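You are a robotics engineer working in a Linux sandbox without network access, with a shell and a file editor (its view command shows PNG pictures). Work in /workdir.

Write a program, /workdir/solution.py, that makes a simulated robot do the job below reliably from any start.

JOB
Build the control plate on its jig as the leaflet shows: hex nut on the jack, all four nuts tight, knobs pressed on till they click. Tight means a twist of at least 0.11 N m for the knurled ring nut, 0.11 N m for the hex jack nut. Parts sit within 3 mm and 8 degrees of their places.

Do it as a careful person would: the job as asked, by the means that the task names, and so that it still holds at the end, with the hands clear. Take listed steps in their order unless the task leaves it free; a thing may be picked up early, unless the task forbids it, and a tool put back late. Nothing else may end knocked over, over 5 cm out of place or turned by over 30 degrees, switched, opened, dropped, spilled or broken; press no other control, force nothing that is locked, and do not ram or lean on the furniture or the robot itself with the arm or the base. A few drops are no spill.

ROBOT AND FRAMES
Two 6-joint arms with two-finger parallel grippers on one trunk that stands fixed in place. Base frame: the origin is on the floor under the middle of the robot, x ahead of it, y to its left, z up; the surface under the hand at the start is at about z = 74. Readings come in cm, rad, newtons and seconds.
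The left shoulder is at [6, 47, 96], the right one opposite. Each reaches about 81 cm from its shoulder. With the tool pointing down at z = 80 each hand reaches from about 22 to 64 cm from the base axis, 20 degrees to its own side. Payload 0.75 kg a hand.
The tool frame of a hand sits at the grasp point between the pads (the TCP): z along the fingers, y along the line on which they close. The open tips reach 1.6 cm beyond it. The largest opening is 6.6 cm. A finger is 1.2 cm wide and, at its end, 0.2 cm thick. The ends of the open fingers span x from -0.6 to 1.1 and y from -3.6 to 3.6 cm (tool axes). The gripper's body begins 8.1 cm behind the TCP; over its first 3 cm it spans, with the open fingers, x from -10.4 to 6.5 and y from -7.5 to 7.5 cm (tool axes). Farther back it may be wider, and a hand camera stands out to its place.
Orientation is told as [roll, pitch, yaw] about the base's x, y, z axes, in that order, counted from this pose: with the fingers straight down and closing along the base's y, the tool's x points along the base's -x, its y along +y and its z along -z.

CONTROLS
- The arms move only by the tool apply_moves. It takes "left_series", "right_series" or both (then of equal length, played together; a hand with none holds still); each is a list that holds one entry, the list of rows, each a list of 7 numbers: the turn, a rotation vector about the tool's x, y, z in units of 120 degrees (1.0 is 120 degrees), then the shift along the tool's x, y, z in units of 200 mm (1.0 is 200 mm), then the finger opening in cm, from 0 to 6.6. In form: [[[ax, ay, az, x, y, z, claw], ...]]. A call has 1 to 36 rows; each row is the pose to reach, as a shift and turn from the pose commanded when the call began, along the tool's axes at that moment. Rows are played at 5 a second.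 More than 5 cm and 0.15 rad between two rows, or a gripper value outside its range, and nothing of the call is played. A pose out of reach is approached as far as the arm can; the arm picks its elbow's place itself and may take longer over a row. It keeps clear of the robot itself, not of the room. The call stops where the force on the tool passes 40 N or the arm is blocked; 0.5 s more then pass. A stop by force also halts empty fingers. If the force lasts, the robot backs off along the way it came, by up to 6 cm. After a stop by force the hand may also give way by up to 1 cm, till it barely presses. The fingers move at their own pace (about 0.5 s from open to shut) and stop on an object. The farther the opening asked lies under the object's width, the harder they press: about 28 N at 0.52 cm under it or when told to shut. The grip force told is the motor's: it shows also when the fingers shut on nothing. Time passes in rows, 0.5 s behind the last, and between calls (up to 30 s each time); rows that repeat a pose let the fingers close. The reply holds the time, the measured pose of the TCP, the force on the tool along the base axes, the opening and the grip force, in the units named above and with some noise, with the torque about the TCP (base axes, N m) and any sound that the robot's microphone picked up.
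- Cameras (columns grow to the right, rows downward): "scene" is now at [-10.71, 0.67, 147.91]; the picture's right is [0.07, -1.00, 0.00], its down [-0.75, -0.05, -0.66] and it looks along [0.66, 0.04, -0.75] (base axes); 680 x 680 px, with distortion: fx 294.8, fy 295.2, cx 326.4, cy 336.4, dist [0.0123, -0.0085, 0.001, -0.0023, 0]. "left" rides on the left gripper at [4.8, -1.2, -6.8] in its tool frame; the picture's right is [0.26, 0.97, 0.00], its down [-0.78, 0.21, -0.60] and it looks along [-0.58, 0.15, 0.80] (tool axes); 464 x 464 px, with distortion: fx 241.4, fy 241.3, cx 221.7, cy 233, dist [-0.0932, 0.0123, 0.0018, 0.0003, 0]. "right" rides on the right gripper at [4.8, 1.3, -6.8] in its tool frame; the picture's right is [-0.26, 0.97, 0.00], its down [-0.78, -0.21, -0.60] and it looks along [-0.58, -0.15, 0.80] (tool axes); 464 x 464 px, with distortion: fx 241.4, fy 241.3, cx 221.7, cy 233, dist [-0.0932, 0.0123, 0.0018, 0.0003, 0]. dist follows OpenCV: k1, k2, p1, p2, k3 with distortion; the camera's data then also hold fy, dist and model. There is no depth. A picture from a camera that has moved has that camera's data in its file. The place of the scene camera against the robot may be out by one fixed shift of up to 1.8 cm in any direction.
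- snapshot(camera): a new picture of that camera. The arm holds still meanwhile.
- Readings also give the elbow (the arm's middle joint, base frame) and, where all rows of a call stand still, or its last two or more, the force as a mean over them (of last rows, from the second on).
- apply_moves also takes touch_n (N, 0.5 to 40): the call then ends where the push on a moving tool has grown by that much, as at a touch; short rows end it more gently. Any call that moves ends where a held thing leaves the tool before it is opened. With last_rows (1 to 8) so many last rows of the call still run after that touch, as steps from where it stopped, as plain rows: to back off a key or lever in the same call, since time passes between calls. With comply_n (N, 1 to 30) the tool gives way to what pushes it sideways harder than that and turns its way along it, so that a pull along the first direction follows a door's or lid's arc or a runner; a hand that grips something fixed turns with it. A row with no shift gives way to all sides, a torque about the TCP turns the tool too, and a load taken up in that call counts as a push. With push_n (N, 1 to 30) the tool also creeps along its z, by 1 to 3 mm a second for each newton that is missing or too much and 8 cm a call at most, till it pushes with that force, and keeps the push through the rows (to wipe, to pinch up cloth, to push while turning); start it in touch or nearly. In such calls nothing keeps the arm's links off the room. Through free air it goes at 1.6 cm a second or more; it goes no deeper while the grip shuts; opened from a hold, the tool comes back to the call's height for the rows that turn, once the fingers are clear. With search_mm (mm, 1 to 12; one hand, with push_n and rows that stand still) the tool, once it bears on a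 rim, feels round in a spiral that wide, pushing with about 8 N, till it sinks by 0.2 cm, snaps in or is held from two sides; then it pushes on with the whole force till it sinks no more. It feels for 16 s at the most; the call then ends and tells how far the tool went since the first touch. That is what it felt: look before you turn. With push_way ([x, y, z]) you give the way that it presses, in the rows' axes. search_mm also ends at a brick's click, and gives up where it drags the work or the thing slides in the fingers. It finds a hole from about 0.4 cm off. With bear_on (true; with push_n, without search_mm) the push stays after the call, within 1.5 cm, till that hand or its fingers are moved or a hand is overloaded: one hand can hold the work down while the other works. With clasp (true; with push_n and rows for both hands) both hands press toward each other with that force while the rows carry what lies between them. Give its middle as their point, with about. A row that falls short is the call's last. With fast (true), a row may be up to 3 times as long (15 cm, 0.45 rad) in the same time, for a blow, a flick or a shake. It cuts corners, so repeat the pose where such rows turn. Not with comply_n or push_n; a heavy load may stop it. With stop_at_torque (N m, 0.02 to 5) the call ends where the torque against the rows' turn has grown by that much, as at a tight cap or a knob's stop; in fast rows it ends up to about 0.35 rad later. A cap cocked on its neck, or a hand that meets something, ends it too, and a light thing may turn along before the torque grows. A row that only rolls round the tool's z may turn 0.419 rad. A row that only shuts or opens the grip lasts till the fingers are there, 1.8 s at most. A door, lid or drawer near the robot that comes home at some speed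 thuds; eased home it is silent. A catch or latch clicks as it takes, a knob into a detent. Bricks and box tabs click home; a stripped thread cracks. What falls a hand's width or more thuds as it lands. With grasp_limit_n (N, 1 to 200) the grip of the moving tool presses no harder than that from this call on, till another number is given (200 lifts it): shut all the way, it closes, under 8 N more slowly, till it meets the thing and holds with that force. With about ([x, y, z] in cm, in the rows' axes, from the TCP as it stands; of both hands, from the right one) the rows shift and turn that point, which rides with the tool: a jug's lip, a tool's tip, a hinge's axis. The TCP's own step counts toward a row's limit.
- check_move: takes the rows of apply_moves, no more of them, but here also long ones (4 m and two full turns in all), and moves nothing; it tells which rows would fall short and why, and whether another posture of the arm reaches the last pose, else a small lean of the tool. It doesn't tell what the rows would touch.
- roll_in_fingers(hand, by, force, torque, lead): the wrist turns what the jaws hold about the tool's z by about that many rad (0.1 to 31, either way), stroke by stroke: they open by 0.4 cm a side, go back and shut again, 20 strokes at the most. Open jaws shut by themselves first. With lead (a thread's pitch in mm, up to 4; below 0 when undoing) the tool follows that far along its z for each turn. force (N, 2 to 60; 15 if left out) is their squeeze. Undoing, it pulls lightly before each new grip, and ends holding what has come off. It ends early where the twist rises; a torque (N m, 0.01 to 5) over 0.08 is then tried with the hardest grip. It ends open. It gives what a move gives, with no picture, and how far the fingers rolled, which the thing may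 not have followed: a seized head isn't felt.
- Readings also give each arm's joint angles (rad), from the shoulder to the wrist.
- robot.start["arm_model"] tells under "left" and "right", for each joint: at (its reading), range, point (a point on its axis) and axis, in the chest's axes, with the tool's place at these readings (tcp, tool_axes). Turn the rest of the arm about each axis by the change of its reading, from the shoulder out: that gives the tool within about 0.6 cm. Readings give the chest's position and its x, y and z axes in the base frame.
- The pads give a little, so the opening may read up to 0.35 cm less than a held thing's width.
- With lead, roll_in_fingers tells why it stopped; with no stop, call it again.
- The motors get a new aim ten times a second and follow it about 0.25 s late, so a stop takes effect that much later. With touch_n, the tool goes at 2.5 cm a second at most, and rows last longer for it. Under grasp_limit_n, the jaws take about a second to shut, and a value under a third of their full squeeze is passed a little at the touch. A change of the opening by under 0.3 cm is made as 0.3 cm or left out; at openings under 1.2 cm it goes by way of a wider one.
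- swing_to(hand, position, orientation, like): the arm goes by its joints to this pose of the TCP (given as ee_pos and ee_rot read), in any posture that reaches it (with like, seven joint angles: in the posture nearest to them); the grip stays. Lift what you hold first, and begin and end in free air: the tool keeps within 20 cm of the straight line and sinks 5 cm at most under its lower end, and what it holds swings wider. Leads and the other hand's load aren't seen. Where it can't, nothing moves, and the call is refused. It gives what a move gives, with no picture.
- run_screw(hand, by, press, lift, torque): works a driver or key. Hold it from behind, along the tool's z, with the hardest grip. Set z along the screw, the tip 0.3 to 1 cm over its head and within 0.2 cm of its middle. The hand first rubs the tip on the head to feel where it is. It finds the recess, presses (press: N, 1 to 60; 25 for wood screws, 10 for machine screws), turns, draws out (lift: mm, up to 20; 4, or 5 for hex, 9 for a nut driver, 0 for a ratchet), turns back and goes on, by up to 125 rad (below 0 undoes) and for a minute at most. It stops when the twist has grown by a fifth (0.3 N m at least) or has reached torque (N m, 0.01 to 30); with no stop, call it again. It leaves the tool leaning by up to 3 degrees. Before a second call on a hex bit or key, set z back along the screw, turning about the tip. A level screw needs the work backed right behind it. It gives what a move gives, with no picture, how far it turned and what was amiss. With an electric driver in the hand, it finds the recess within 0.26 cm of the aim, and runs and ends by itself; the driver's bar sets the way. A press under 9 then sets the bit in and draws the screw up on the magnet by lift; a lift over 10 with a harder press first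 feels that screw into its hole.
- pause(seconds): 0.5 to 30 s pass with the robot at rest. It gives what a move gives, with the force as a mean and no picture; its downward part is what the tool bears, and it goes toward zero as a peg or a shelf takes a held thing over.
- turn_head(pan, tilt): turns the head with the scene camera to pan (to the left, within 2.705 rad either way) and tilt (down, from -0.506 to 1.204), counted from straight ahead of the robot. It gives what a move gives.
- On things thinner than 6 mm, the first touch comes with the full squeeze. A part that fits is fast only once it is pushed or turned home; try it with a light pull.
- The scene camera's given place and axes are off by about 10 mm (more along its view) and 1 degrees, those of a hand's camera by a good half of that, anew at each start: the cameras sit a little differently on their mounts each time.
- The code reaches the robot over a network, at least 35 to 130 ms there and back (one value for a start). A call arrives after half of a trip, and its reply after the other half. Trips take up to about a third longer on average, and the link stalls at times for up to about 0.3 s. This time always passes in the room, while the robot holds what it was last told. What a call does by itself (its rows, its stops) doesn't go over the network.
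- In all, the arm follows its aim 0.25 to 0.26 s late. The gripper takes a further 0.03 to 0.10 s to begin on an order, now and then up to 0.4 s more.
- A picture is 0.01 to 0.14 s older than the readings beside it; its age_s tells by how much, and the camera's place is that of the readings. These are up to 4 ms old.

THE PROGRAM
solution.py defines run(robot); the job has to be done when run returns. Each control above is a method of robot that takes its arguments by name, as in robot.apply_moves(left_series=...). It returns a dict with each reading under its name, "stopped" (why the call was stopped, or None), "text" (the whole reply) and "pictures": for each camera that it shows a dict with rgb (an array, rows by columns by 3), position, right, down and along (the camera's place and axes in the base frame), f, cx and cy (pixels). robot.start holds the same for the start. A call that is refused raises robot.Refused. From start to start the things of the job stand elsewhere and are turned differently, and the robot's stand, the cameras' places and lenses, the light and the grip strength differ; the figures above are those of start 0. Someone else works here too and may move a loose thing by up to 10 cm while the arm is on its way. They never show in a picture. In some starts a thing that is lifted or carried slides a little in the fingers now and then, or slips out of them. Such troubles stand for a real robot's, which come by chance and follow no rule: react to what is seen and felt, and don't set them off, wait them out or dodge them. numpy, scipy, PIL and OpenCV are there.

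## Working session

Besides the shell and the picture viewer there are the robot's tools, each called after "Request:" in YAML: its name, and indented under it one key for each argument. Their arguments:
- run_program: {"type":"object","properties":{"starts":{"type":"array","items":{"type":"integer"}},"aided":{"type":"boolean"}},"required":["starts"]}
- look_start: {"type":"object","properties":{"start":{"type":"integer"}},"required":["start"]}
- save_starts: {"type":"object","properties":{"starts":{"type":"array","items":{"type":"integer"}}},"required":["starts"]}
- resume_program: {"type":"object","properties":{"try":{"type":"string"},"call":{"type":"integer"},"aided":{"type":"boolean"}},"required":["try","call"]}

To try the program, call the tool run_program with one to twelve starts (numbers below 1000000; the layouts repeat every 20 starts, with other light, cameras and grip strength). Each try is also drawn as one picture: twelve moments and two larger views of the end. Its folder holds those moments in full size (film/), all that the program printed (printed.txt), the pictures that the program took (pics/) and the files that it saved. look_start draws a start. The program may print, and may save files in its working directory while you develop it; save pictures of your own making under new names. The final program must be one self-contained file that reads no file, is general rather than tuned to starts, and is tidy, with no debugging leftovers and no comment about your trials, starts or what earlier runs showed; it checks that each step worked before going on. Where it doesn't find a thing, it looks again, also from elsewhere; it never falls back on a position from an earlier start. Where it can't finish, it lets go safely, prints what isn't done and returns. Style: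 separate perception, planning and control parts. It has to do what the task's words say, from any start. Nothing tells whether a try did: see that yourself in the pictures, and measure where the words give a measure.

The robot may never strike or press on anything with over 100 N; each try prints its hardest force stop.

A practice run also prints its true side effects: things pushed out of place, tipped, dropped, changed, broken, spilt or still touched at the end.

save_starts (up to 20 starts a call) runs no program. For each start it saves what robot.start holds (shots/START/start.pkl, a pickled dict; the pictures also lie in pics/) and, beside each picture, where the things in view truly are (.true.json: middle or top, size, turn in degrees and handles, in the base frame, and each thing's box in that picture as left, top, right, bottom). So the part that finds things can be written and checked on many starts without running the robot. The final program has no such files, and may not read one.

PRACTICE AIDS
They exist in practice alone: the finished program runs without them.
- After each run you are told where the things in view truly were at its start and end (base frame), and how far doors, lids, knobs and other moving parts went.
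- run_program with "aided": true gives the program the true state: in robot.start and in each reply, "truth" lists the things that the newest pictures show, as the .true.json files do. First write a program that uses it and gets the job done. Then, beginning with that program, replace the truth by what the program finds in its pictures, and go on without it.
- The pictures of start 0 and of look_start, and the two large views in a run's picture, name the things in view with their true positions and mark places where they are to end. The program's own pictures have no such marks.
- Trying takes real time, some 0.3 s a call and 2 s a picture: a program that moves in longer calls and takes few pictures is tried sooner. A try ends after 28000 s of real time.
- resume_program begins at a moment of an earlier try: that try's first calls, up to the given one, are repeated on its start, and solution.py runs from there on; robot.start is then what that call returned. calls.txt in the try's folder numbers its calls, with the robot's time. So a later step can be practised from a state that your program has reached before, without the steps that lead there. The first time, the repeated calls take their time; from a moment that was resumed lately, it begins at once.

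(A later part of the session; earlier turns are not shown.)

```bash
cd /workdir && cat dev/opts.py && cat dev/resume.json && cat solution.py && wc -l src/*.py && ls runs | tail -5
```

```text
from harness import *
import main
def stop(s,task,step,job): return step.kind is KNOB or time.time()-main.T0>75*60
def before(s,job): pass
def after(s,job): job.audit()
{"184": "/workdir/runs/045_start184/ck0993.pkl", "188": "/workdir/runs/045_start188/ck0685.pkl", "183": "/workdir/runs/045_start183/ck0199.pkl"}import sys; sys.path.insert(0,'/workdir/dev')
from main import run
    19 src/0_dev.py
   186 src/1_geometry.py
   202 src/2_models.py
   167 src/3_view.py
   372 src/4_find.py
   412 src/5_arm.py
   155 src/6_see.py
   323 src/7_plan.py
   714 src/8_job.py
  2550 total
045_start199
046_start4
047_start4
048_start188
049_start184
```

```bash
cd /workdir && cat src/8_job.py | head -520
```

```text
# ============================================================ control: handling the parts

SEATING_TORQUE, TIGHT_TORQUE = 0.07, 0.13
OVER_THE_WASHER = NUT_SEAT + 0.07           # fingers that shut lower than this catch on its edge
LEAD = 0.012                                # how far a nut goes down for each rad


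class Hands:
    """Both arms at the bench; one works while the other waits aside."""

    def __init__(self, robot, bench):
        self.robot, self.bench = robot, bench
        self.arms = [Arm(robot, side) for side in ("left", "right")]
        self.arm = None                     # the one at work
        self.held, self.grip = None, None   # the kind of part in it, and its pose in the tool frame

    def nearest_arm(self, point):
        return min(self.arms, key=lambda arm: norm((point - arm.shoulder)[:2]))

    def obstacles(self, part=None, *beside):
        """All that is known, but for a part that is to be handled."""
        if part and part.kind is PLATE and part.T[2, 3] > 1:
            beside += (FOOT_OF_STAND,)
        return Obstacles([*FIXTURES, (PLATFORM, self.arms[0].cal.base), *self.bench.bodies(part),
                          *[(shape, np.eye(4)) for shape in beside]])

    @property
    def load(self):
        return Part(self.held, self.arm.tool @ self.grip)

    @staticmethod
    def waiting_place(arm):
        side = np.sign(arm.linkage.shoulder[1])
        return arm.cal.base @ upright((27, 36 * side, BENCH_HEIGHT + 22), -0.5 * side) @ hold(0, 0, 0)

    def park(self):
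        if self.arm:
            self.go(self.arm, self.waiting_place(self.arm), FULL_OPEN)
            self.arm.swing(self.arm.order)
            self.arm = None

    def choose(self, arm):
        if arm is not self.arm:
            self.park()
            self.arm = arm

    def go(self, arm, goal, claw=None):
        """Take a hand to a pose, over everything that lies between."""
        self.choose(arm)
        points = hand_points(arm.opening, arm.opening if claw is None else claw)
        if self.held:
            points = np.vstack([points, carry(self.grip, self.held.shape.points[::3] - UP * self.held.slide)])
        way = plan_way(arm, self.obstacles(), shifted(goal, -arm.beyond_reach(goal)), points)
        if not arm.in_step:
            arm.move(way[0])
            arm.swing(arm.order)
        if self.held:
            arm.move(*way)
        else:
            arm.move(*way, claw=claw, pace=4, fast=True)

    def rise(self, height):
        T = shifted(self.arm.tool, UP * height)
        self.arm.move(shifted(T, -self.arm.beyond_reach(T) * 0.5), pace=0.8)

    def look(self, *beside):
        """A picture from the hand at work, with its calibration brought up to date."""
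        view = self.arm.snapshot()
        if not self.held:
            sight_fingers(self.arm, view)
        hiding = self.bench.bodies() + [part.body for part in beside] + ([self.load.body] if self.held else [])
        sight_station(self.arm, view, hiding)
        return view

    def look_at(self, arm, point, distance, *attitude):
        self.go(arm, plan_look(arm, self.obstacles(), point, distance, *attitude), FULL_OPEN)
        return self.look()

    def calibrate(self, arm):
        """Learn from the fingers and the station where an arm and its camera truly are."""
        for roll in (0, 1.2, -1.2):
            arm.cal = Calibration(arm.linkage, arm.cal.base, arm.told_mount)
            self.go(arm, plan_look(arm, self.obstacles(), np.zeros(3), 18, roll), 1.5)
            for opening in (1.5, 3.5, FULL_OPEN):
                arm.grip(opening)
                view = arm.snapshot()
                sight_fingers(arm, view)
            view.T = inverse(arm.cal.base) @ view.T
            station = find_station(view)
            if station is None:
                continue
            arm.cal.base = inverse(station)
            arm.locate(view)
            sight_station(arm, view)
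            middle = np.array([0, 2.5 * np.sign(arm.shoulder[1]), 1])
            views = [self.look_at(arm, middle, distance, *deg(attitude)) for distance, *attitude in
                     ((12, -70, 12, 0), (10, -140, 0, 12), (9, 0, 25, -12), (10, 140, 15, 0), (8, 70, 0, 12), (7, 0, 0, 0))]
            if all(view.placed for view in views[-3:]):
                return
        raise Trouble("the jig is not to be seen")

    def pick(self, plan):
        arm, part, kind = plan.arm, plan.part, plan.part.kind
        top = carry(part.T, kind.shape.corners)[:, 2].max()
        goal = part.T @ plan.grasp
        self.go(arm, shifted(goal, UP * (top + 1.2 - carry(goal, TIP)[2])), kind.grip_width + SPREAD_TO_TAKE)
        view, others = self.look(), FIXTURES + self.bench.bodies(part)
        tilt = 0.002 if tilt_of(part.T) < 0.03 else 0.05
        seen = refit(view, part, loose(0.25, 0.01 + tilt, tilt, 0.1), others, shift=12)
        note('seen', kind.name, seen.score, untwist(seen.T @ inverse(part.T), part.middle))
        SHOW(view, [seen], 'seen')
        if seen.score < kind.outline:
            raise Trouble(f"the {kind.name} is no longer where it was")
        part.T = seen.T
        goal = part.T @ plan.grasp
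        arm.move(shifted(goal, UP * 0.7), pace=0.8)
        miss = arm.glide(shifted(goal, UP * 0.15 * plan.touch), sideways=0.14)
        if plan.touch:
            miss[2] = max(0, arm.sink(shifted(goal, -UP * 0.3), firmness=0.3, pace=0.18) - 0.3)
        if abs(miss[2]) > (0.55 if kind is KNOB else 0.3):
            raise Trouble(f"the fingers did not get down round the {kind.name}")
        arm.grip(0)
        note('grip', miss, arm.opening, arm.reply[arm.side + '_grasp_force'], arm.tip)
        if not -0.32 < arm.opening - kind.grip_width < 0.15:
            raise Trouble(f"the fingers missed the {kind.name}")
        self.bench.loose.remove(part)
        self.held, self.grip = kind, inverse(arm.tool) @ part.T
        self.grip[1, 3] -= carry(self.grip, UP * kind.grip_height)[1] * (kind is not PLATE)
        if self.look_at_load() < kind.outline - 0.1:
            arm.grip(kind.grip_width + SPREAD_TO_TAKE)
            self.held, part.fallen = None, kind is not PLATE
            self.bench.loose.append(part)
            raise Trouble(f"the {kind.name} has tipped in the fingers")
        self.rise(2.5)
        self.feel_load()

    def holds(self):
        return self.held is not None and self.arm.opening > 0.4 * self.held.grip_width

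    def feel_load(self):
        if not self.holds():
            raise Trouble(f"the {self.held.name} has left the fingers")

    def look_at_load(self):
        self.feel_load()
        self.grip, score = sight_held(self.look(), self.held, self.grip, FIXTURES + self.bench.bodies())
        return score

    def anchor_load(self, z):
        """Slide the held part along the line of sight to the height at which it was felt to touch."""
        T = self.load.T
        sight = T[:3, 3] - (self.arm.tool @ self.arm.cal.mount)[:3, 3]
        if abs(z - T[2, 3]) < 0.3:
            self.grip = inverse(self.arm.tool) @ shifted(T, sight * (z - T[2, 3]) / sight[2])

    def lower(self, goal, gate):
        """Come down to a tool pose with the held part; tells whether the part has passed the gate."""
        arm, point = self.arm, self.grip[:3, 3]
        floor = carry(goal, point)[2]
        passed = np.inf if gate is None else max(gate - 0.2, floor + 0.15)
        start = shifted(goal, UP * (max(0.1, (gate or 0) - floor) + 0.2))
        if self.load.T[2, 3] > carry(start, point)[2] + 0.7:
            arm.move(shifted(start, UP * 0.45), pace=0.35)
        arm.glide(start, point, 0.06, 0.1)
        left = arm.sink(goal, point)
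        for radius in (0.2, 0.3):
            if floor + left > passed or left > 0.15 and gate and self.held in (POT, JACK):
                arm.wiggle(radius, 0.05, {JACK: 0.04, POT: 0.02, PLATE: 0.015}.get(self.held, 0))
                note('wiggled', self.load.T[:3, 3] - carry(goal, point))
                left = arm.sink(goal, point)
        return floor + left <= passed

    def put(self, target, gate=None, extra=0.3):
        """Lower the held part, past a rim at the height gate, and let it go; gives the part as it was left."""
        arm, kind, obstacles = self.arm, self.held, self.obstacles()
        above = UP * (max(0.1, (gate or 0) - target[2, 3]) + max(0.8, kind.slide))

        def plan():
            cost, turned, gap = plan_setting(arm, obstacles, kind, self.grip, target, extra)
            if np.isinf(cost):
                raise Trouble(f"the {kind.name} cannot be set down as it is held")
            return shifted(turned @ inverse(self.grip), UP * gap)

        goal = plan()
        self.go(arm, shifted(goal, above))
        if self.look_at_load() < kind.outline and gate:
            raise Trouble(f"the {kind.name} is not to be seen in the fingers")
        for attempt in range(4):
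            before, goal = goal, plan()
            if attempt or norm(untwist(goal @ inverse(before), arm.tip) * [1, 1, 1, 8, 8, 8]) > 0.4:
                arm.move(shifted(arm.tool, UP * 1.0), shifted(goal, above + UP * 0.3), shifted(goal, above), pace=0.6)
                if not attempt:
                    self.look_at_load()
                    goal = plan()
            if self.lower(goal, gate):
                part = self.load
                self.let_go()
                return part
            self.look_at_load()
            self.anchor_load(gate)
        raise Trouble(f"the {kind.name} does not go into its place")

    def set_aside(self):
        """Put the held part down on the free spot that suits its grip best."""
        obstacles = self.obstacles()
        self.rise(2.5)
        self.look_at_load()
        places = [place for place in waysides(self.arms, obstacles, self.held) if place[2, 3] != PEG_TOP]
        return self.put(plan_aside(self.arm, obstacles, self.held, self.grip, places), extra=1.5)

    def let_go(self):
        self.arm.relax()
        if self.arm.opening > 0.08:
            self.arm.grip(self.arm.opening + 1.2)
        self.held = None
        self.rise(2.6)

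    def poise_over(self, part, point, opening, least_lean=0.0):
        """Bring the finger tips just over a point of a part; gives the tool pose that touches it."""
        arm = self.nearest_arm(point)
        goal = plan_touch(arm, self.obstacles(part), point, opening, least_lean)
        self.go(arm, shifted(goal, UP * (SHAFT_TOP + 2 - point[2])), opening)
        self.look()
        arm.move(shifted(goal, UP * 0.7), pace=0.8)
        arm.glide(shifted(goal, UP * 0.2))
        return goal

    def drag(self, part):
        """Draw a part that cannot be taken into the open, with shut fingers; tells where they have left it."""
        point, shift = plan_drag(self.arms, self.obstacles(part), part)
        self.poise_over(part, point, 0, deg(18) * (part.kind is PLATE))
        self.arm.wipe(shift)
        note('dragged', shift, self.arm.tip, self.arm.force)
        self.bench.loose.remove(part)
        self.rise(3.5)
        return part.middle + shift

    def tamp(self, part):
        """Press lightly on a part that sits too high, with a finger on either side of its post."""
        shoulder = {POT: 1.28, JACK: 2.2}.get(part.kind, part.kind.height)
        goal = self.poise_over(part, carry(part.T, UP * shoulder), 1.3)
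        self.arm.sink(shifted(goal, -UP * 0.8), firmness=0.6)
        self.arm.wiggle(0.05, 0.05, turns=2)
        self.arm.relax()
        self.rise(2.6)
        self.arm.grip(3.2)

    def press_home(self, knob):
        """Press a knob down with shut fingers until it clicks."""
        self.poise_over(knob, carry(knob.T, UP * KNOB.height), 0)
        arm = self.arm
        clicks, start = arm.clicks, arm.tip
        for _ in range(24):
            stopped = arm.play([arm.order + arm.bearing(0.3) + arm.steps((start - arm.tip) * [0.5, 0.5, 0])] * 2)
            note('press', arm.tip, arm.force, stopped, arm.clicks > clicks)
            if stopped or arm.clicks > clicks or start[2] - arm.tip[2] > 1:
                break
        arm.relax()
        self.rise(1.5)
        arm.grip(3.2)
        if arm.clicks == clicks:
            raise Trouble("the knob does not click")

    def take_nut(self, nut, brief=False):
        """Grip a nut at the start of a stroke; tells how far it can be turned, and how far the wrist sways."""
        arm, width = self.arm, nut.kind.grip_width
        height = max(nut.T[2, 3], NUT_SEAT + 0.19)
        start, arc, sway, afresh = plan_stroke(arm, nut, height, brief)
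        if afresh or norm(arm.tip - nut.middle) > 1.2:
            self.go(arm, shifted(start, UP * 2.5), width + SPREAD_TO_TURN)
            self.look()
            arm.move(shifted(start, UP * 0.6), pace=0.8)
        else:
            back = wrap(yaw_of(start @ inverse(arm.tool)) - 2.5) + 2.5
            arm.check(arm.follow(arm.circling(nut.middle, back, 0.36, sway), free=False, fast=True))
        for _ in range(8):
            arm.glide(start, sideways=0.13 if nut.turned else 0.08, over=0.1,
                      under=finger_ends(start, width).min() - OVER_THE_WASHER)
            ends, off = finger_ends(arm.tool, width), norm((arm.tip - carry(start, TIP))[:2])
            note('poised', ends, off)
            if ends.min() > OVER_THE_WASHER and ends.max() < height + 0.15 and off < 0.3:
                arm.bear_down()
                rise = finger_ends(arm.tool, width).mean() - ends.mean()
                note('regrip', rise, arm.opening, arm.tip)
                if rise > 0.3:
                    raise Trouble(f"the fingers have jumped on the {nut.kind.name}")
                off_the_washer = arm.opening < width - 0.02 or ends.min() + rise > NUT_SEAT + 0.15
                if -0.32 < arm.opening - width < 0.2 and off_the_washer:
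                    return arc, sway
                arm.ease_off(width + SPREAD_TO_TURN)
                self.rise(1.0)
            elif ends.max() > height + 0.3:
                self.rise(1.0)
        raise Trouble(f"the fingers missed the {nut.kind.name}")

    def turn_nut(self, nut, arc, sway, **options):
        """Turn the gripped nut clockwise; tells why the arm stopped short, if it did."""
        arm, roll = self.arm, self.arm.q[5]
        route = arm.circling(nut.middle, -arc, 0.36 if options.get("fast") else 0.13, sway)
        stopped = arm.follow(route, free=False, **options)
        gone = arm.q[5] - roll
        note('stroke', list(options.values()), sway, arc, gone, bool(stopped), arm.moment, arm.tip, arm.force, arm.opening, (arm.q - arm.order)[5])
        z = max(nut.T[2, 3] - LEAD * gone * (nut.turned > 3), NUT_SEAT)
        nut.T, nut.turned = upright([*nut.T[:2, 3], z], yaw_of(arm.tool @ pose(R=FINGERS_DOWN))), nut.turned + gone
        return stopped or ""

    def look_at_nut(self, nut):
        view = self.look()
        seen = refit(view, nut, loose(0.04, 0.12, 0.02, 0.05), FIXTURES + self.bench.bodies(nut), swing=0.54)
        note('nut', nut.turned, seen.score, seen.T[:3, 3], np.degrees(tilt_of(seen.T)), yaw_of(inverse(nut.T) @ seen.T))
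        SHOW(view, [seen], 'nut')
        if seen.score < 0.35:
            raise Trouble(f"the {nut.kind.name} is not to be seen on its post")
        nut.T = upright(seen.T[:3, 3], yaw_of(seen.T))

    def tighten(self, nut):
        """Tighten a seated nut; tells whether the twist has passed TIGHT_TORQUE in two grips."""
        passes = misses = 0
        while misses < 2 + passes:
            self.take_nut(nut, brief=True)
            if "torque" in self.turn_nut(nut, 0.7, 0, stop_at_torque=TIGHT_TORQUE):
                self.arm.bear_down()
                self.turn_nut(nut, 0.12 if nut.kind is HEX_NUT else 0.25, 0)    # a stop lets the hand swing back
                passes += 1
            else:
                misses += 1
            self.arm.ease_off(nut.kind.grip_width + SPREAD_TO_TURN)
            if passes == 2:
                return True
            self.look_at_nut(nut)
        return False

    def screw_down(self, nut):
        """Run a nut down stroke by stroke until it is seated, and tighten it."""
        self.choose(self.nearest_arm(nut.middle))
        limit, seen_at, stops = nut.turned + 60, nut.turned, 0
        while nut.turned < limit and stops < 7:
            stopped = self.turn_nut(nut, *self.take_nut(nut), fast=True, stop_at_torque=SEATING_TORQUE)
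            self.arm.ease_off(nut.kind.grip_width + SPREAD_TO_TURN)
            stops += bool(stopped)
            if stopped or nut.turned > seen_at + 9:
                self.look_at_nut(nut)
                seen_at = nut.turned
            if stopped and nut.T[2, 3] < NUT_SEAT + 0.22 and self.tighten(nut):
                self.rise(2.6)
                return
        raise Trouble(f"the {nut.kind.name} does not get tight")


# ============================================================ the job

BENCH_SPOTS = [(-9, 22), (9, 24), (12, 8), (-9, 6), (-9, -10), (10, -8)]
BOARD_SPOTS, JIG_SPOTS = [(0, -18), (8, -18)], [(0, -4.2), (0, 4.2)]
MOST_TROUBLES, MOST_TASKS = 10, 120


class Job:
    """Builds the control plate, always doing the first thing that is wanting."""

    def __init__(self, robot):
        self.robot, self.bench = robot, Bench()
        self.hands = Hands(robot, self.bench)
        self.steps = [step for stage in STAGES for step in stage]
        self.askew = collections.Counter()      # how often a part on the jig has been seen to sit badly
        self.troubles = collections.Counter()   # how often a step has gone wrong
        self.fastened = set()                   # tight nuts, and knobs that have clicked

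    def set_up(self):
        hands = self.hands
        for arm in hands.arms:
            arm.swing(arm.cal.joints(hands.waiting_place(arm)))
        station = find_station(View(self.robot.start["pictures"]["scene"]))
        for pan in (0, 0.35, -0.35):
            if station is None:
                self.robot.turn_head(pan=pan, tilt=0.9)
                station = find_station(View(self.robot.snapshot(camera="scene")["pictures"]["scene"]))
        if station is None:
            raise Trouble("the jig is not to be seen")
        base = inverse(station)
        for arm in hands.arms:
            arm.cal.base = base
            hands.calibrate(arm)
            base = arm.cal.base
            if not self.bench.all(PLATE):
                self.survey(PLATE_STAND, (PLATE,), 14, arm=arm)
            for x, y in BENCH_SPOTS:
                if (y > 0) == (arm.side == "left"):
                    self.survey((x, y), TALL_PARTS, 19, arm=arm)
        for spot in BOARD_SPOTS:
            self.survey(spot, RINGS, 8, arm=arm)
        self.steps = plan_order(hands.arms)

    # ---- looking for parts

    def survey(self, spot, kinds, distance, roll=0.0, arm=None):
        point, distance = np.array([*spot[:2], 0.0]), max(distance, 13 * (PLATE in kinds))
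        view = self.hands.look_at(arm or self.hands.nearest_arm(point), point, distance, roll)
        self.bench.take_in(view, kinds, point, 1.1 * distance + 1)
        return view

    def scrutinise(self, kind, point):
        """Look at a point from three sides for a small part, whichever way up it lies."""
        views = [self.hands.look_at(self.hands.nearest_arm(point), point, 6, roll) for roll in (0, 2.1, -2.1)]
        return self.bench.take_in_fallen(views, kind, point)

    def retrieve(self, kind, spot):
        """Look for a part that was lost near a spot."""
        known, views = len(self.bench.all(kind)), []
        for distance, roll in ((9, 0.0), (13, 1.6), (13, -1.6)):
            views.append(self.survey(spot, (kind,), distance, roll))
            if len(self.bench.all(kind)) > known:
                return
        if kind is not PLATE:
            for point in odd_places(views, kind, np.array([*spot[:2], 0.0]), 13, FIXTURES + self.bench.bodies()):
                if self.scrutinise(kind, point):
                    return

    def search(self, kind):
        """Look over the bench, quickly and then thoroughly, until a loose part of a kind is known."""
        spots = BOARD_SPOTS * (kind in RINGS) + [PLATE_STAND] * (kind is PLATE) + BENCH_SPOTS
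        kinds = next(kinds for kinds in (RINGS, TALL_PARTS, (PLATE,)) if kind in kinds)
        for spot in spots:
            if not self.bench.all(kind):
                self.survey(spot, kinds, 8 if kind in RINGS else 19)
        for spot in JIG_SPOTS + spots:
            if not self.bench.all(kind):
                self.retrieve(kind, spot)
        return self.bench.all(kind)

    def note_down(self, part):
        """Remember a part that was set aside, looking for it if it is not seen there."""
        view = self.hands.look(part)
        z = PLATE_STAND[2] if part.kind is PLATE else PEG_TOP * any(norm(part.T[:3, 3] - peg) < 0.8 for peg in PEGS)
        expected = Part(part.kind, upright([*part.T[:2, 3], z], yaw_of(part.T)))
        seen = refit(view, expected, loose(0.2, 0.01, 0.002, 0.08), FIXTURES + self.bench.bodies(), shift=8)
        note('put', part.kind.name, seen.score, seen.T[:3, 3])
        SHOW(view, [seen], 'put')
        if seen.score > part.kind.outline:
            self.bench.loose.append(seen)
        else:
            self.retrieve(part.kind, part.middle)

    # ---- checking the work

    def sight(self, colours, step, closely, yaw=0.0):
        part = self.bench.built.get(step)
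        expected = part or Part(step.kind, step.pose(step.rest, yaw))
        under_a_nut = step.kind is WASHER and self.uppermost(step) is not step
        return sight_step(colours, step, expected, FIXTURES + self.bench.bodies(part), closely and not under_a_nut)

    def record(self, step, verdict, seen):
        """Take in what was seen of a step's part."""
        built = self.bench.built
        if verdict == MISSING:
            built.pop(step, None)
            self.fastened.discard(step)
        elif verdict != HIDDEN:
            part = built.setdefault(step, seen)
            exact = verdict == ASKEW or step.kind in NUTS + (KNOB,)
            part.T = seen.T if exact else step.pose(step.rest)
            self.bench.loose = [other for other in self.bench.loose
                                if other.kind is not step.kind or norm(other.middle - part.middle) > 1]
        self.askew[step] = self.askew[step] + 1 if verdict == ASKEW else 0

    def inspect(self, step):
        """Look closely, from up to three sides, whether a step's part sits in its place."""
        point, sightings = step.pose(step.rest)[:3, 3], {}
        arm, was_built = self.hands.nearest_arm(point), step in self.bench.built
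        for roll, tilt in ((0, 0), (0.9, 0.2), (-0.9, -0.2)):
            view = self.hands.look_at(arm, point, 5, roll, deg(18), tilt)
            verdict, seen = self.sight(Colours(view, []), step, True)
            again, sightings[verdict] = verdict in sightings, seen
            if verdict == SEATED or again and verdict != HIDDEN:
                break
        verdict = next(verdict for verdict in (SEATED, ASKEW, MISSING, HIDDEN) if verdict in sightings)
        seen = sightings[verdict]
        if self.is_locked(step) and seen.score < step.kind.outline + 0.07:
            verdict = HIDDEN
        unclear = verdict == ASKEW and seen.score < step.kind.outline + 0.07 and step.kind is not PLATE
        if unclear and self.uppermost(step) is step and not (was_built and self.bench.built[step].turned):
            self.record(step, MISSING, None)
            seen = self.scrutinise(step.kind, carry(seen.T, step.kind.core))
            if seen and not sits_nearly(step, seen):
                return
            verdict = MISSING if seen is None else SEATED if sits_right(step, seen) else ASKEW
        note('INSPECTED', step.kind.name, step.y, verdict)
        self.record(step, verdict, seen)
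        if verdict == MISSING and was_built:
            self.retrieve(step.kind, point)

    def review(self, view, latest=None):
        """Check all that a view shows of the work, and inspect what is in doubt."""
        colours, doubts = Colours(view, []), []
        for step, part in self.bench.built.items():
            if step is latest or step in self.fastened or self.is_locked(step):
                continue
            under = latest is not None and latest.covers(step)
            bare = self.uppermost(step) is step or under and step.kind is POT and latest.kind in (PLATE, WASHER)
            closely = bare and step.kind in (POT, JACK) and norm(part.middle - view.eye) < 15
            verdict, _ = self.sight(colours, step, closely)
            if verdict in (ASKEW, MISSING) or verdict == HIDDEN and under and step.kind is WASHER:
                doubts.append(step)
        for step in doubts:
            note('DOUBT', step.kind.name, step.y)
            self.inspect(step)

    def look_over(self):
        """Review the whole work from near by."""
        for spot in JIG_SPOTS:
            point = np.array([*spot, PLATE_SEAT])
            self.review(self.hands.look_at(self.hands.arm or self.hands.nearest_arm(point), point, 4, 0, deg(18)))

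    def uppermost(self, step):
        """The step whose part has to come off first to lay a step's place bare, or else that step."""
        covers = [other for other in self.bench.built if other.covers(step)]
        return self.uppermost(max(covers, key=lambda other: other.rest)) if covers else step

    def is_locked(self, step):
```

```bash
cd /workdir && sed -n 520,720p src/8_job.py; cat dev/main.py; cat dev/assemble.py; cat dev/head.txt
```

```text
    def is_locked(self, step):
        """Whether a step's part lies under a nut that has been turned or a knob that has clicked."""
        return any(other.covers(step) and (other in self.fastened or part.turned > 0 or self.is_locked(other))
                   for other, part in self.bench.built.items())

    # ---- the tasks

    def plan(self, step):
        """The best carry of any part that suits a step, seen from near by."""
        hands, kind, checked, goal = self.hands, step.kind, [], step.pose(step.release)
        for roll in (0, 0, 1.2, -1.2) * 2:
            parts = checked or self.search(kind)
            if not parts:
                break
            plan = min((plan_carry(hands.arms, hands.obstacles(part), part, goal) for part in parts),
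                       key=lambda plan: plan.cost)
            part, possible = plan.part, np.isfinite(plan.cost)
            note('plan', kind.name, plan.cost, plan.arm.side, part.T[:3, 3], np.degrees(np.arccos(-(part.T @ plan.grasp)[2, 2])), plan.touch, plan.direct, plan.target[:3, 3])
            if checked and part.fallen:
                return min(plan, plan_righting(hands.arms, hands.obstacles(part), part), key=lambda plan: plan.cost)
            if checked:
                return plan
            if not part.fallen:
                kinds = (PLATE,) if kind is PLATE else RINGS + TALL_PARTS
                self.survey(part.middle, kinds, 7, roll, plan.arm if possible else None)
            if kind is not PLATE and (part.fallen or self.troubles[step] > 1 or not self.bench.near(kind, part.middle)):
                self.scrutinise(kind, carry(part.T, kind.core))
            checked = self.bench.near(kind, part.middle)
        self.troubles[step] += 3
        self.inspect(step)
        raise Trouble(f"no {kind.name} is to be found")

    def fetch(self, step):
        """Bring a part to its place on the jig, or to where it can better be taken."""
        if step.kind is PLATE:
            self.look_over()
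            if self.next_task()[1] is not step:
                return
        hands, plan = self.hands, self.plan(step)
        if sits_right(step, plan.part):
            self.record(step, SEATED, plan.part)
        elif np.isinf(plan.cost) or self.troubles[step] == 5 and step.kind not in TALL_PARTS:
            self.troubles[step] += 1
            self.retrieve(step.kind, hands.drag(plan.part))
        else:
            hands.pick(plan)
            if plan.direct:
                self.mount(step, plan.target)
            elif plan.target is None:
                self.troubles[step] += 1
                self.note_down(hands.set_aside())
            else:
                self.note_down(hands.put(plan.target, PIN_TOP if plan.target[2, 3] > 1 else None))

    def mount(self, step, target):
        """Put the held part in its place, and look how it and the rest sit."""
        arm, clicks = self.hands.arm, self.hands.arm.clicks
        left = self.hands.put(target, step.gate)
        view = self.hands.look(left)
        verdict, seen = self.sight(Colours(view, []), step, True, yaw_of(left.T))
        if verdict == SEATED:
            self.record(step, verdict, seen)
        else:
            self.bench.built[step] = Part(step.kind, step.pose(step.rest, yaw_of(left.T)))
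            self.inspect(step)
        if step.kind is KNOB and step in self.bench.built and arm.clicks > clicks:
            self.fastened.add(step)
        self.review(view, step if step in self.bench.built else None)

    def tamp(self, step):
        self.troubles[step] += 4 * self.is_locked(step)
        self.hands.tamp(self.bench.built[step])
        self.inspect(step)

    def take_off(self, step):
        """Take a part off the jig again."""
        hands, part = self.hands, self.bench.built.pop(step)
        self.troubles[step] += 1
        self.bench.loose.append(part)
        obstacles = hands.obstacles(part, *[TOP_OF_JIG] * (part.kind is PLATE))
        plan = plan_carry(hands.arms, obstacles, part, waysides(hands.arms, obstacles, part.kind)[0])
        if np.isinf(plan.cost):
            raise Trouble(f"the {step.kind.name} cannot be taken off")
        hands.pick(plan)
        self.askew[step] = 0
        self.note_down(hands.set_aside())

    def fasten(self, step):
        part = self.bench.built[step]
        if step.kind is KNOB:
            self.hands.press_home(part)
        else:
            self.hands.screw_down(part)
        self.fastened.add(step)
        self.review(self.hands.look())

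    def next_task(self):
        """The first thing that is wanting and can be done, with its step; None when there is none."""
        built = self.bench.built
        for step in self.steps:
            top = self.uppermost(step)
            if self.is_locked(step) or step in self.fastened:
                if step.kind is PLATE and self.askew[step]:
                    return self.tamp, step
                continue
            if step not in built:
                return (self.fetch, step) if top is step else (self.take_off, top)
            if self.askew[step] and not built[step].turned:
                twisted = step.kind is POT and abs(yaw_of(built[step].T)) > MOST_YAW
                return (self.tamp, step) if top is step and self.askew[step] < 3 and not twisted else (self.take_off, top)
            if step.kind in NUTS + (KNOB,):
                return self.fasten, step
        return None

    def recover(self, step):
        """Get the hand empty and clear, and find again what it has lost."""
        hands = self.hands
        for _ in range(4):
            try:
                if hands.arm is None:
                    return
                spot, lost = hands.arm.tip, None if hands.holds() else hands.held
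                if hands.holds():
                    self.note_down(hands.set_aside())
                else:
                    hands.let_go()
                    if step in self.bench.built or norm((spot - step.pose(0)[:3, 3])[:2]) < 2.5 + 5 * (step.kind is PLATE):
                        self.inspect(step)
                if lost and step not in self.bench.built:
                    self.retrieve(lost, spot)
                if step.kind in NUTS and step in self.bench.built:
                    self.inspect(PLATE_STEP)
                    self.look_over()
                return
            except Trouble as trouble:
                note('TROUBLE in recovery', trouble)
                print(f"While freeing the hand: {trouble}.")
        raise Trouble("the hand does not get free")

    def build(self):
        for _ in range(MOST_TASKS):
            if self.next_task() is None:
                return
            task, step = self.next_task()
            if self.troubles[step] > MOST_TROUBLES:
                raise Trouble(f"the {step.kind.name} keeps going wrong")
            CHECK(self, task.__name__, step)
            try:
                task(step)
            except Trouble as trouble:
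                note('TROUBLE', trouble)
                print(f"Going on after a mishap: {trouble}.")
                self.troubles[step] += 1
                self.recover(step)
        raise Trouble("the parts keep coming off")

    def audit(self):
        """See whether the plate and the pots under it still sit right."""
        for step in [PLATE_STEP] + POT_STEPS:
            self.inspect(step)

    def withdraw(self):
        """Leave the work with the hands empty and clear."""
        hands = self.hands
        for way_out in (hands.set_aside, hands.let_go, hands.let_go):
            try:
                if hands.held:
                    way_out()
                return hands.park()
            except Trouble as trouble:
                print(f"While withdrawing: {trouble}.")

    def shortcomings(self):
        """What is not done, in words."""
        for step in self.steps:
            name = step.kind.name + f" on post {POST_Y.index(step.y) + 1}" if step.y else step.kind.name
            if step not in self.bench.built:
                yield f"the {name} is not in place"
            elif self.askew[step]:
                yield f"the {name} sits askew"
            elif step.kind in NUTS + (KNOB,) and step not in self.fastened:
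                yield f"the {name} is not fast"


def run(robot):
    job = Job(robot)
    try:
        job.set_up()
        job.build()
        job.audit()
    except Trouble as trouble:
        print(f"Stopped: {trouble}.")
    finally:
        job.withdraw()
    print("\n".join(f"Not done: {text}." for text in job.shortcomings()) or "The control plate is built.")
from harness import *
import traceback,json,sys
cv2.setNumThreads(1)
def shown(view,parts,tag,crop=True):
    items=[(p.kind.shape,p.T,(0,255,0)) for p in parts]
    if crop and parts[0].kind is not PLATE: im=overlay(view,items,3,parts[0].middle,70 if parts[0].kind in RINGS else 90); im=cv2.resize(im,(420,420),interpolation=cv2.INTER_AREA)
    else: im=overlay(view,items,1)
    cv2.putText(im,f'{core.CALLS[0]} {tag}',(4,30),0,.55,(0,255,255),2); cv2.imwrite(f'o{core.CALLS[0]:04d}_{tag}.jpg',im,[1,88])
    B=JOB[0].bench
    d=dict(T=view.T,tool=view.tool,opening=view.opening,parts=[(p.kind.name,p.T) for p in parts],bodies=[(p.kind.name,p.T) for p in B.built.values()],loose=[(p.kind.name,p.T) for p in B.loose],focal=view.focal,centre=view.centre,lens=view.lens,png=cv2.imencode('.png',view.rgb)[1])
    pickle.dump(d,open(f'v{core.CALLS[0]:04d}_{tag}.pkl','wb'))
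KINDS={k.name:k for k in RINGS+TALL_PARTS+(PLATE,)}
ALL=[s for st in STAGES for s in st]
def kind_of(n): return KINDS[n]
def step_of(i): return ALL[i]
core.Kind.__reduce__=lambda s:(kind_of,(s.name,))
core.Step.__reduce__=lambda s:(step_of,(ALL.index(s),))
JOB=[None]; TR=[None]; STOP=[None]; T0=time.time()
class Enough(Exception): pass
def check(job,task,step):
    for a in job.hands.arms: a.reply={k:v for k,v in a.reply.items() if k!='pictures'}
    pickle.dump((core.CALLS[0],job),open(f'ck{core.CALLS[0]:04d}.pkl','wb')); note('TASK',task,step.kind.name,step.y,'t',TIME[0],'cpu',round(time.process_time()),'real',round(time.time()-T0))
    if STOP[0] and STOP[0](task,step): raise Enough()
TIME=[0]
_take=Arm.take
def take(s,reply):
    _take(s,reply); TIME[0]=reply.get('time_s')
    if TR[0] and hasattr(s,'order'):
        names=[];f=sys._getframe(1)
        while f and len(names)<4: names.append(f.f_code.co_name); f=f.f_back
        pickle.dump(dict(n=core.CALLS[0],side=s.side,who=names,q=s.q,order=s.order.copy(),tip=s.tip,force=s.force,moment=s.moment,opening=s.opening,used=s.play_used.copy(),lag=s.lag.copy(),t=TIME[0],stopped=reply.get('stopped')),TR[0]); TR[0].flush()
Arm.take=take
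def start(robot,path=None):
    robot=begin(robot); core.SHOWN[0]=shown; core.CHECKS[0]=check; TR[0]=open('trace.pkl','wb')
    if path:
        job=load(path); job.robot=job.hands.robot=robot
        if not hasattr(job,'troubles'): job.troubles=collections.Counter()
        for a in job.hands.arms: a.robot=robot
    else: job=Job(robot)
    JOB[0]=job
    return job
def run(robot):
    path=None; s=os.getcwd().split('start')[-1]
    if robot.start['time_s']>0: path=json.load(open('/workdir/dev/resume.json'))[s]
    job=start(robot,path)
    import opts
    STOP[0]=lambda task,step: opts.stop(int(s),task,step,job)
    try:
        if not path: job.set_up()
        opts.before(int(s),job)
        job.build(); job.audit(); job.withdraw(); note('DONE'); print('DONE',core.CALLS[0],'calls',list(job.shortcomings())); opts.after(int(s),job)
    except Enough: note('ENOUGH'); opts.after(int(s),job)
    except Exception as e:
        note('FAILED',traceback.format_exc()); print('FAILED',repr(e))
import re,glob,sys
head=open('/workdir/dev/head.txt').read()
body=''.join(open(f).read() for f in sorted(glob.glob('/workdir/src/[1-9]*.py')))
body=''.join(l for l in body.splitlines(True) if not re.match(r'\s*(note|SHOW|CHECK|TEXT)\(',l))
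body=re.sub(r'\n{4,}','\n\n\n',body)
body=re.sub(r'\n+(# =====)',r'\n\n\n\1',body)
out=sys.argv[1] if len(sys.argv)>1 else '/workdir/final.py'
open(out,'w').write(head+body.rstrip()+'\n'); compile(open(out).read(),out,'exec'); print(len((head+body).splitlines()),'lines; long:',sum(len(l)>120 for l in body.splitlines()))
"""Builds the control plate on its jig: pots, jack, plate, washers, nuts and knobs, in the leaflet's order.

Perception fits models of the station and the parts to the pictures of the hand cameras, and keeps each arm
calibrated against the jig. Planning chooses grasps, ways and strokes. Control moves the soft arms, feels for
touches, clicks and twist, and checks each step before the next. Lengths are in cm, angles in rad.
"""
```

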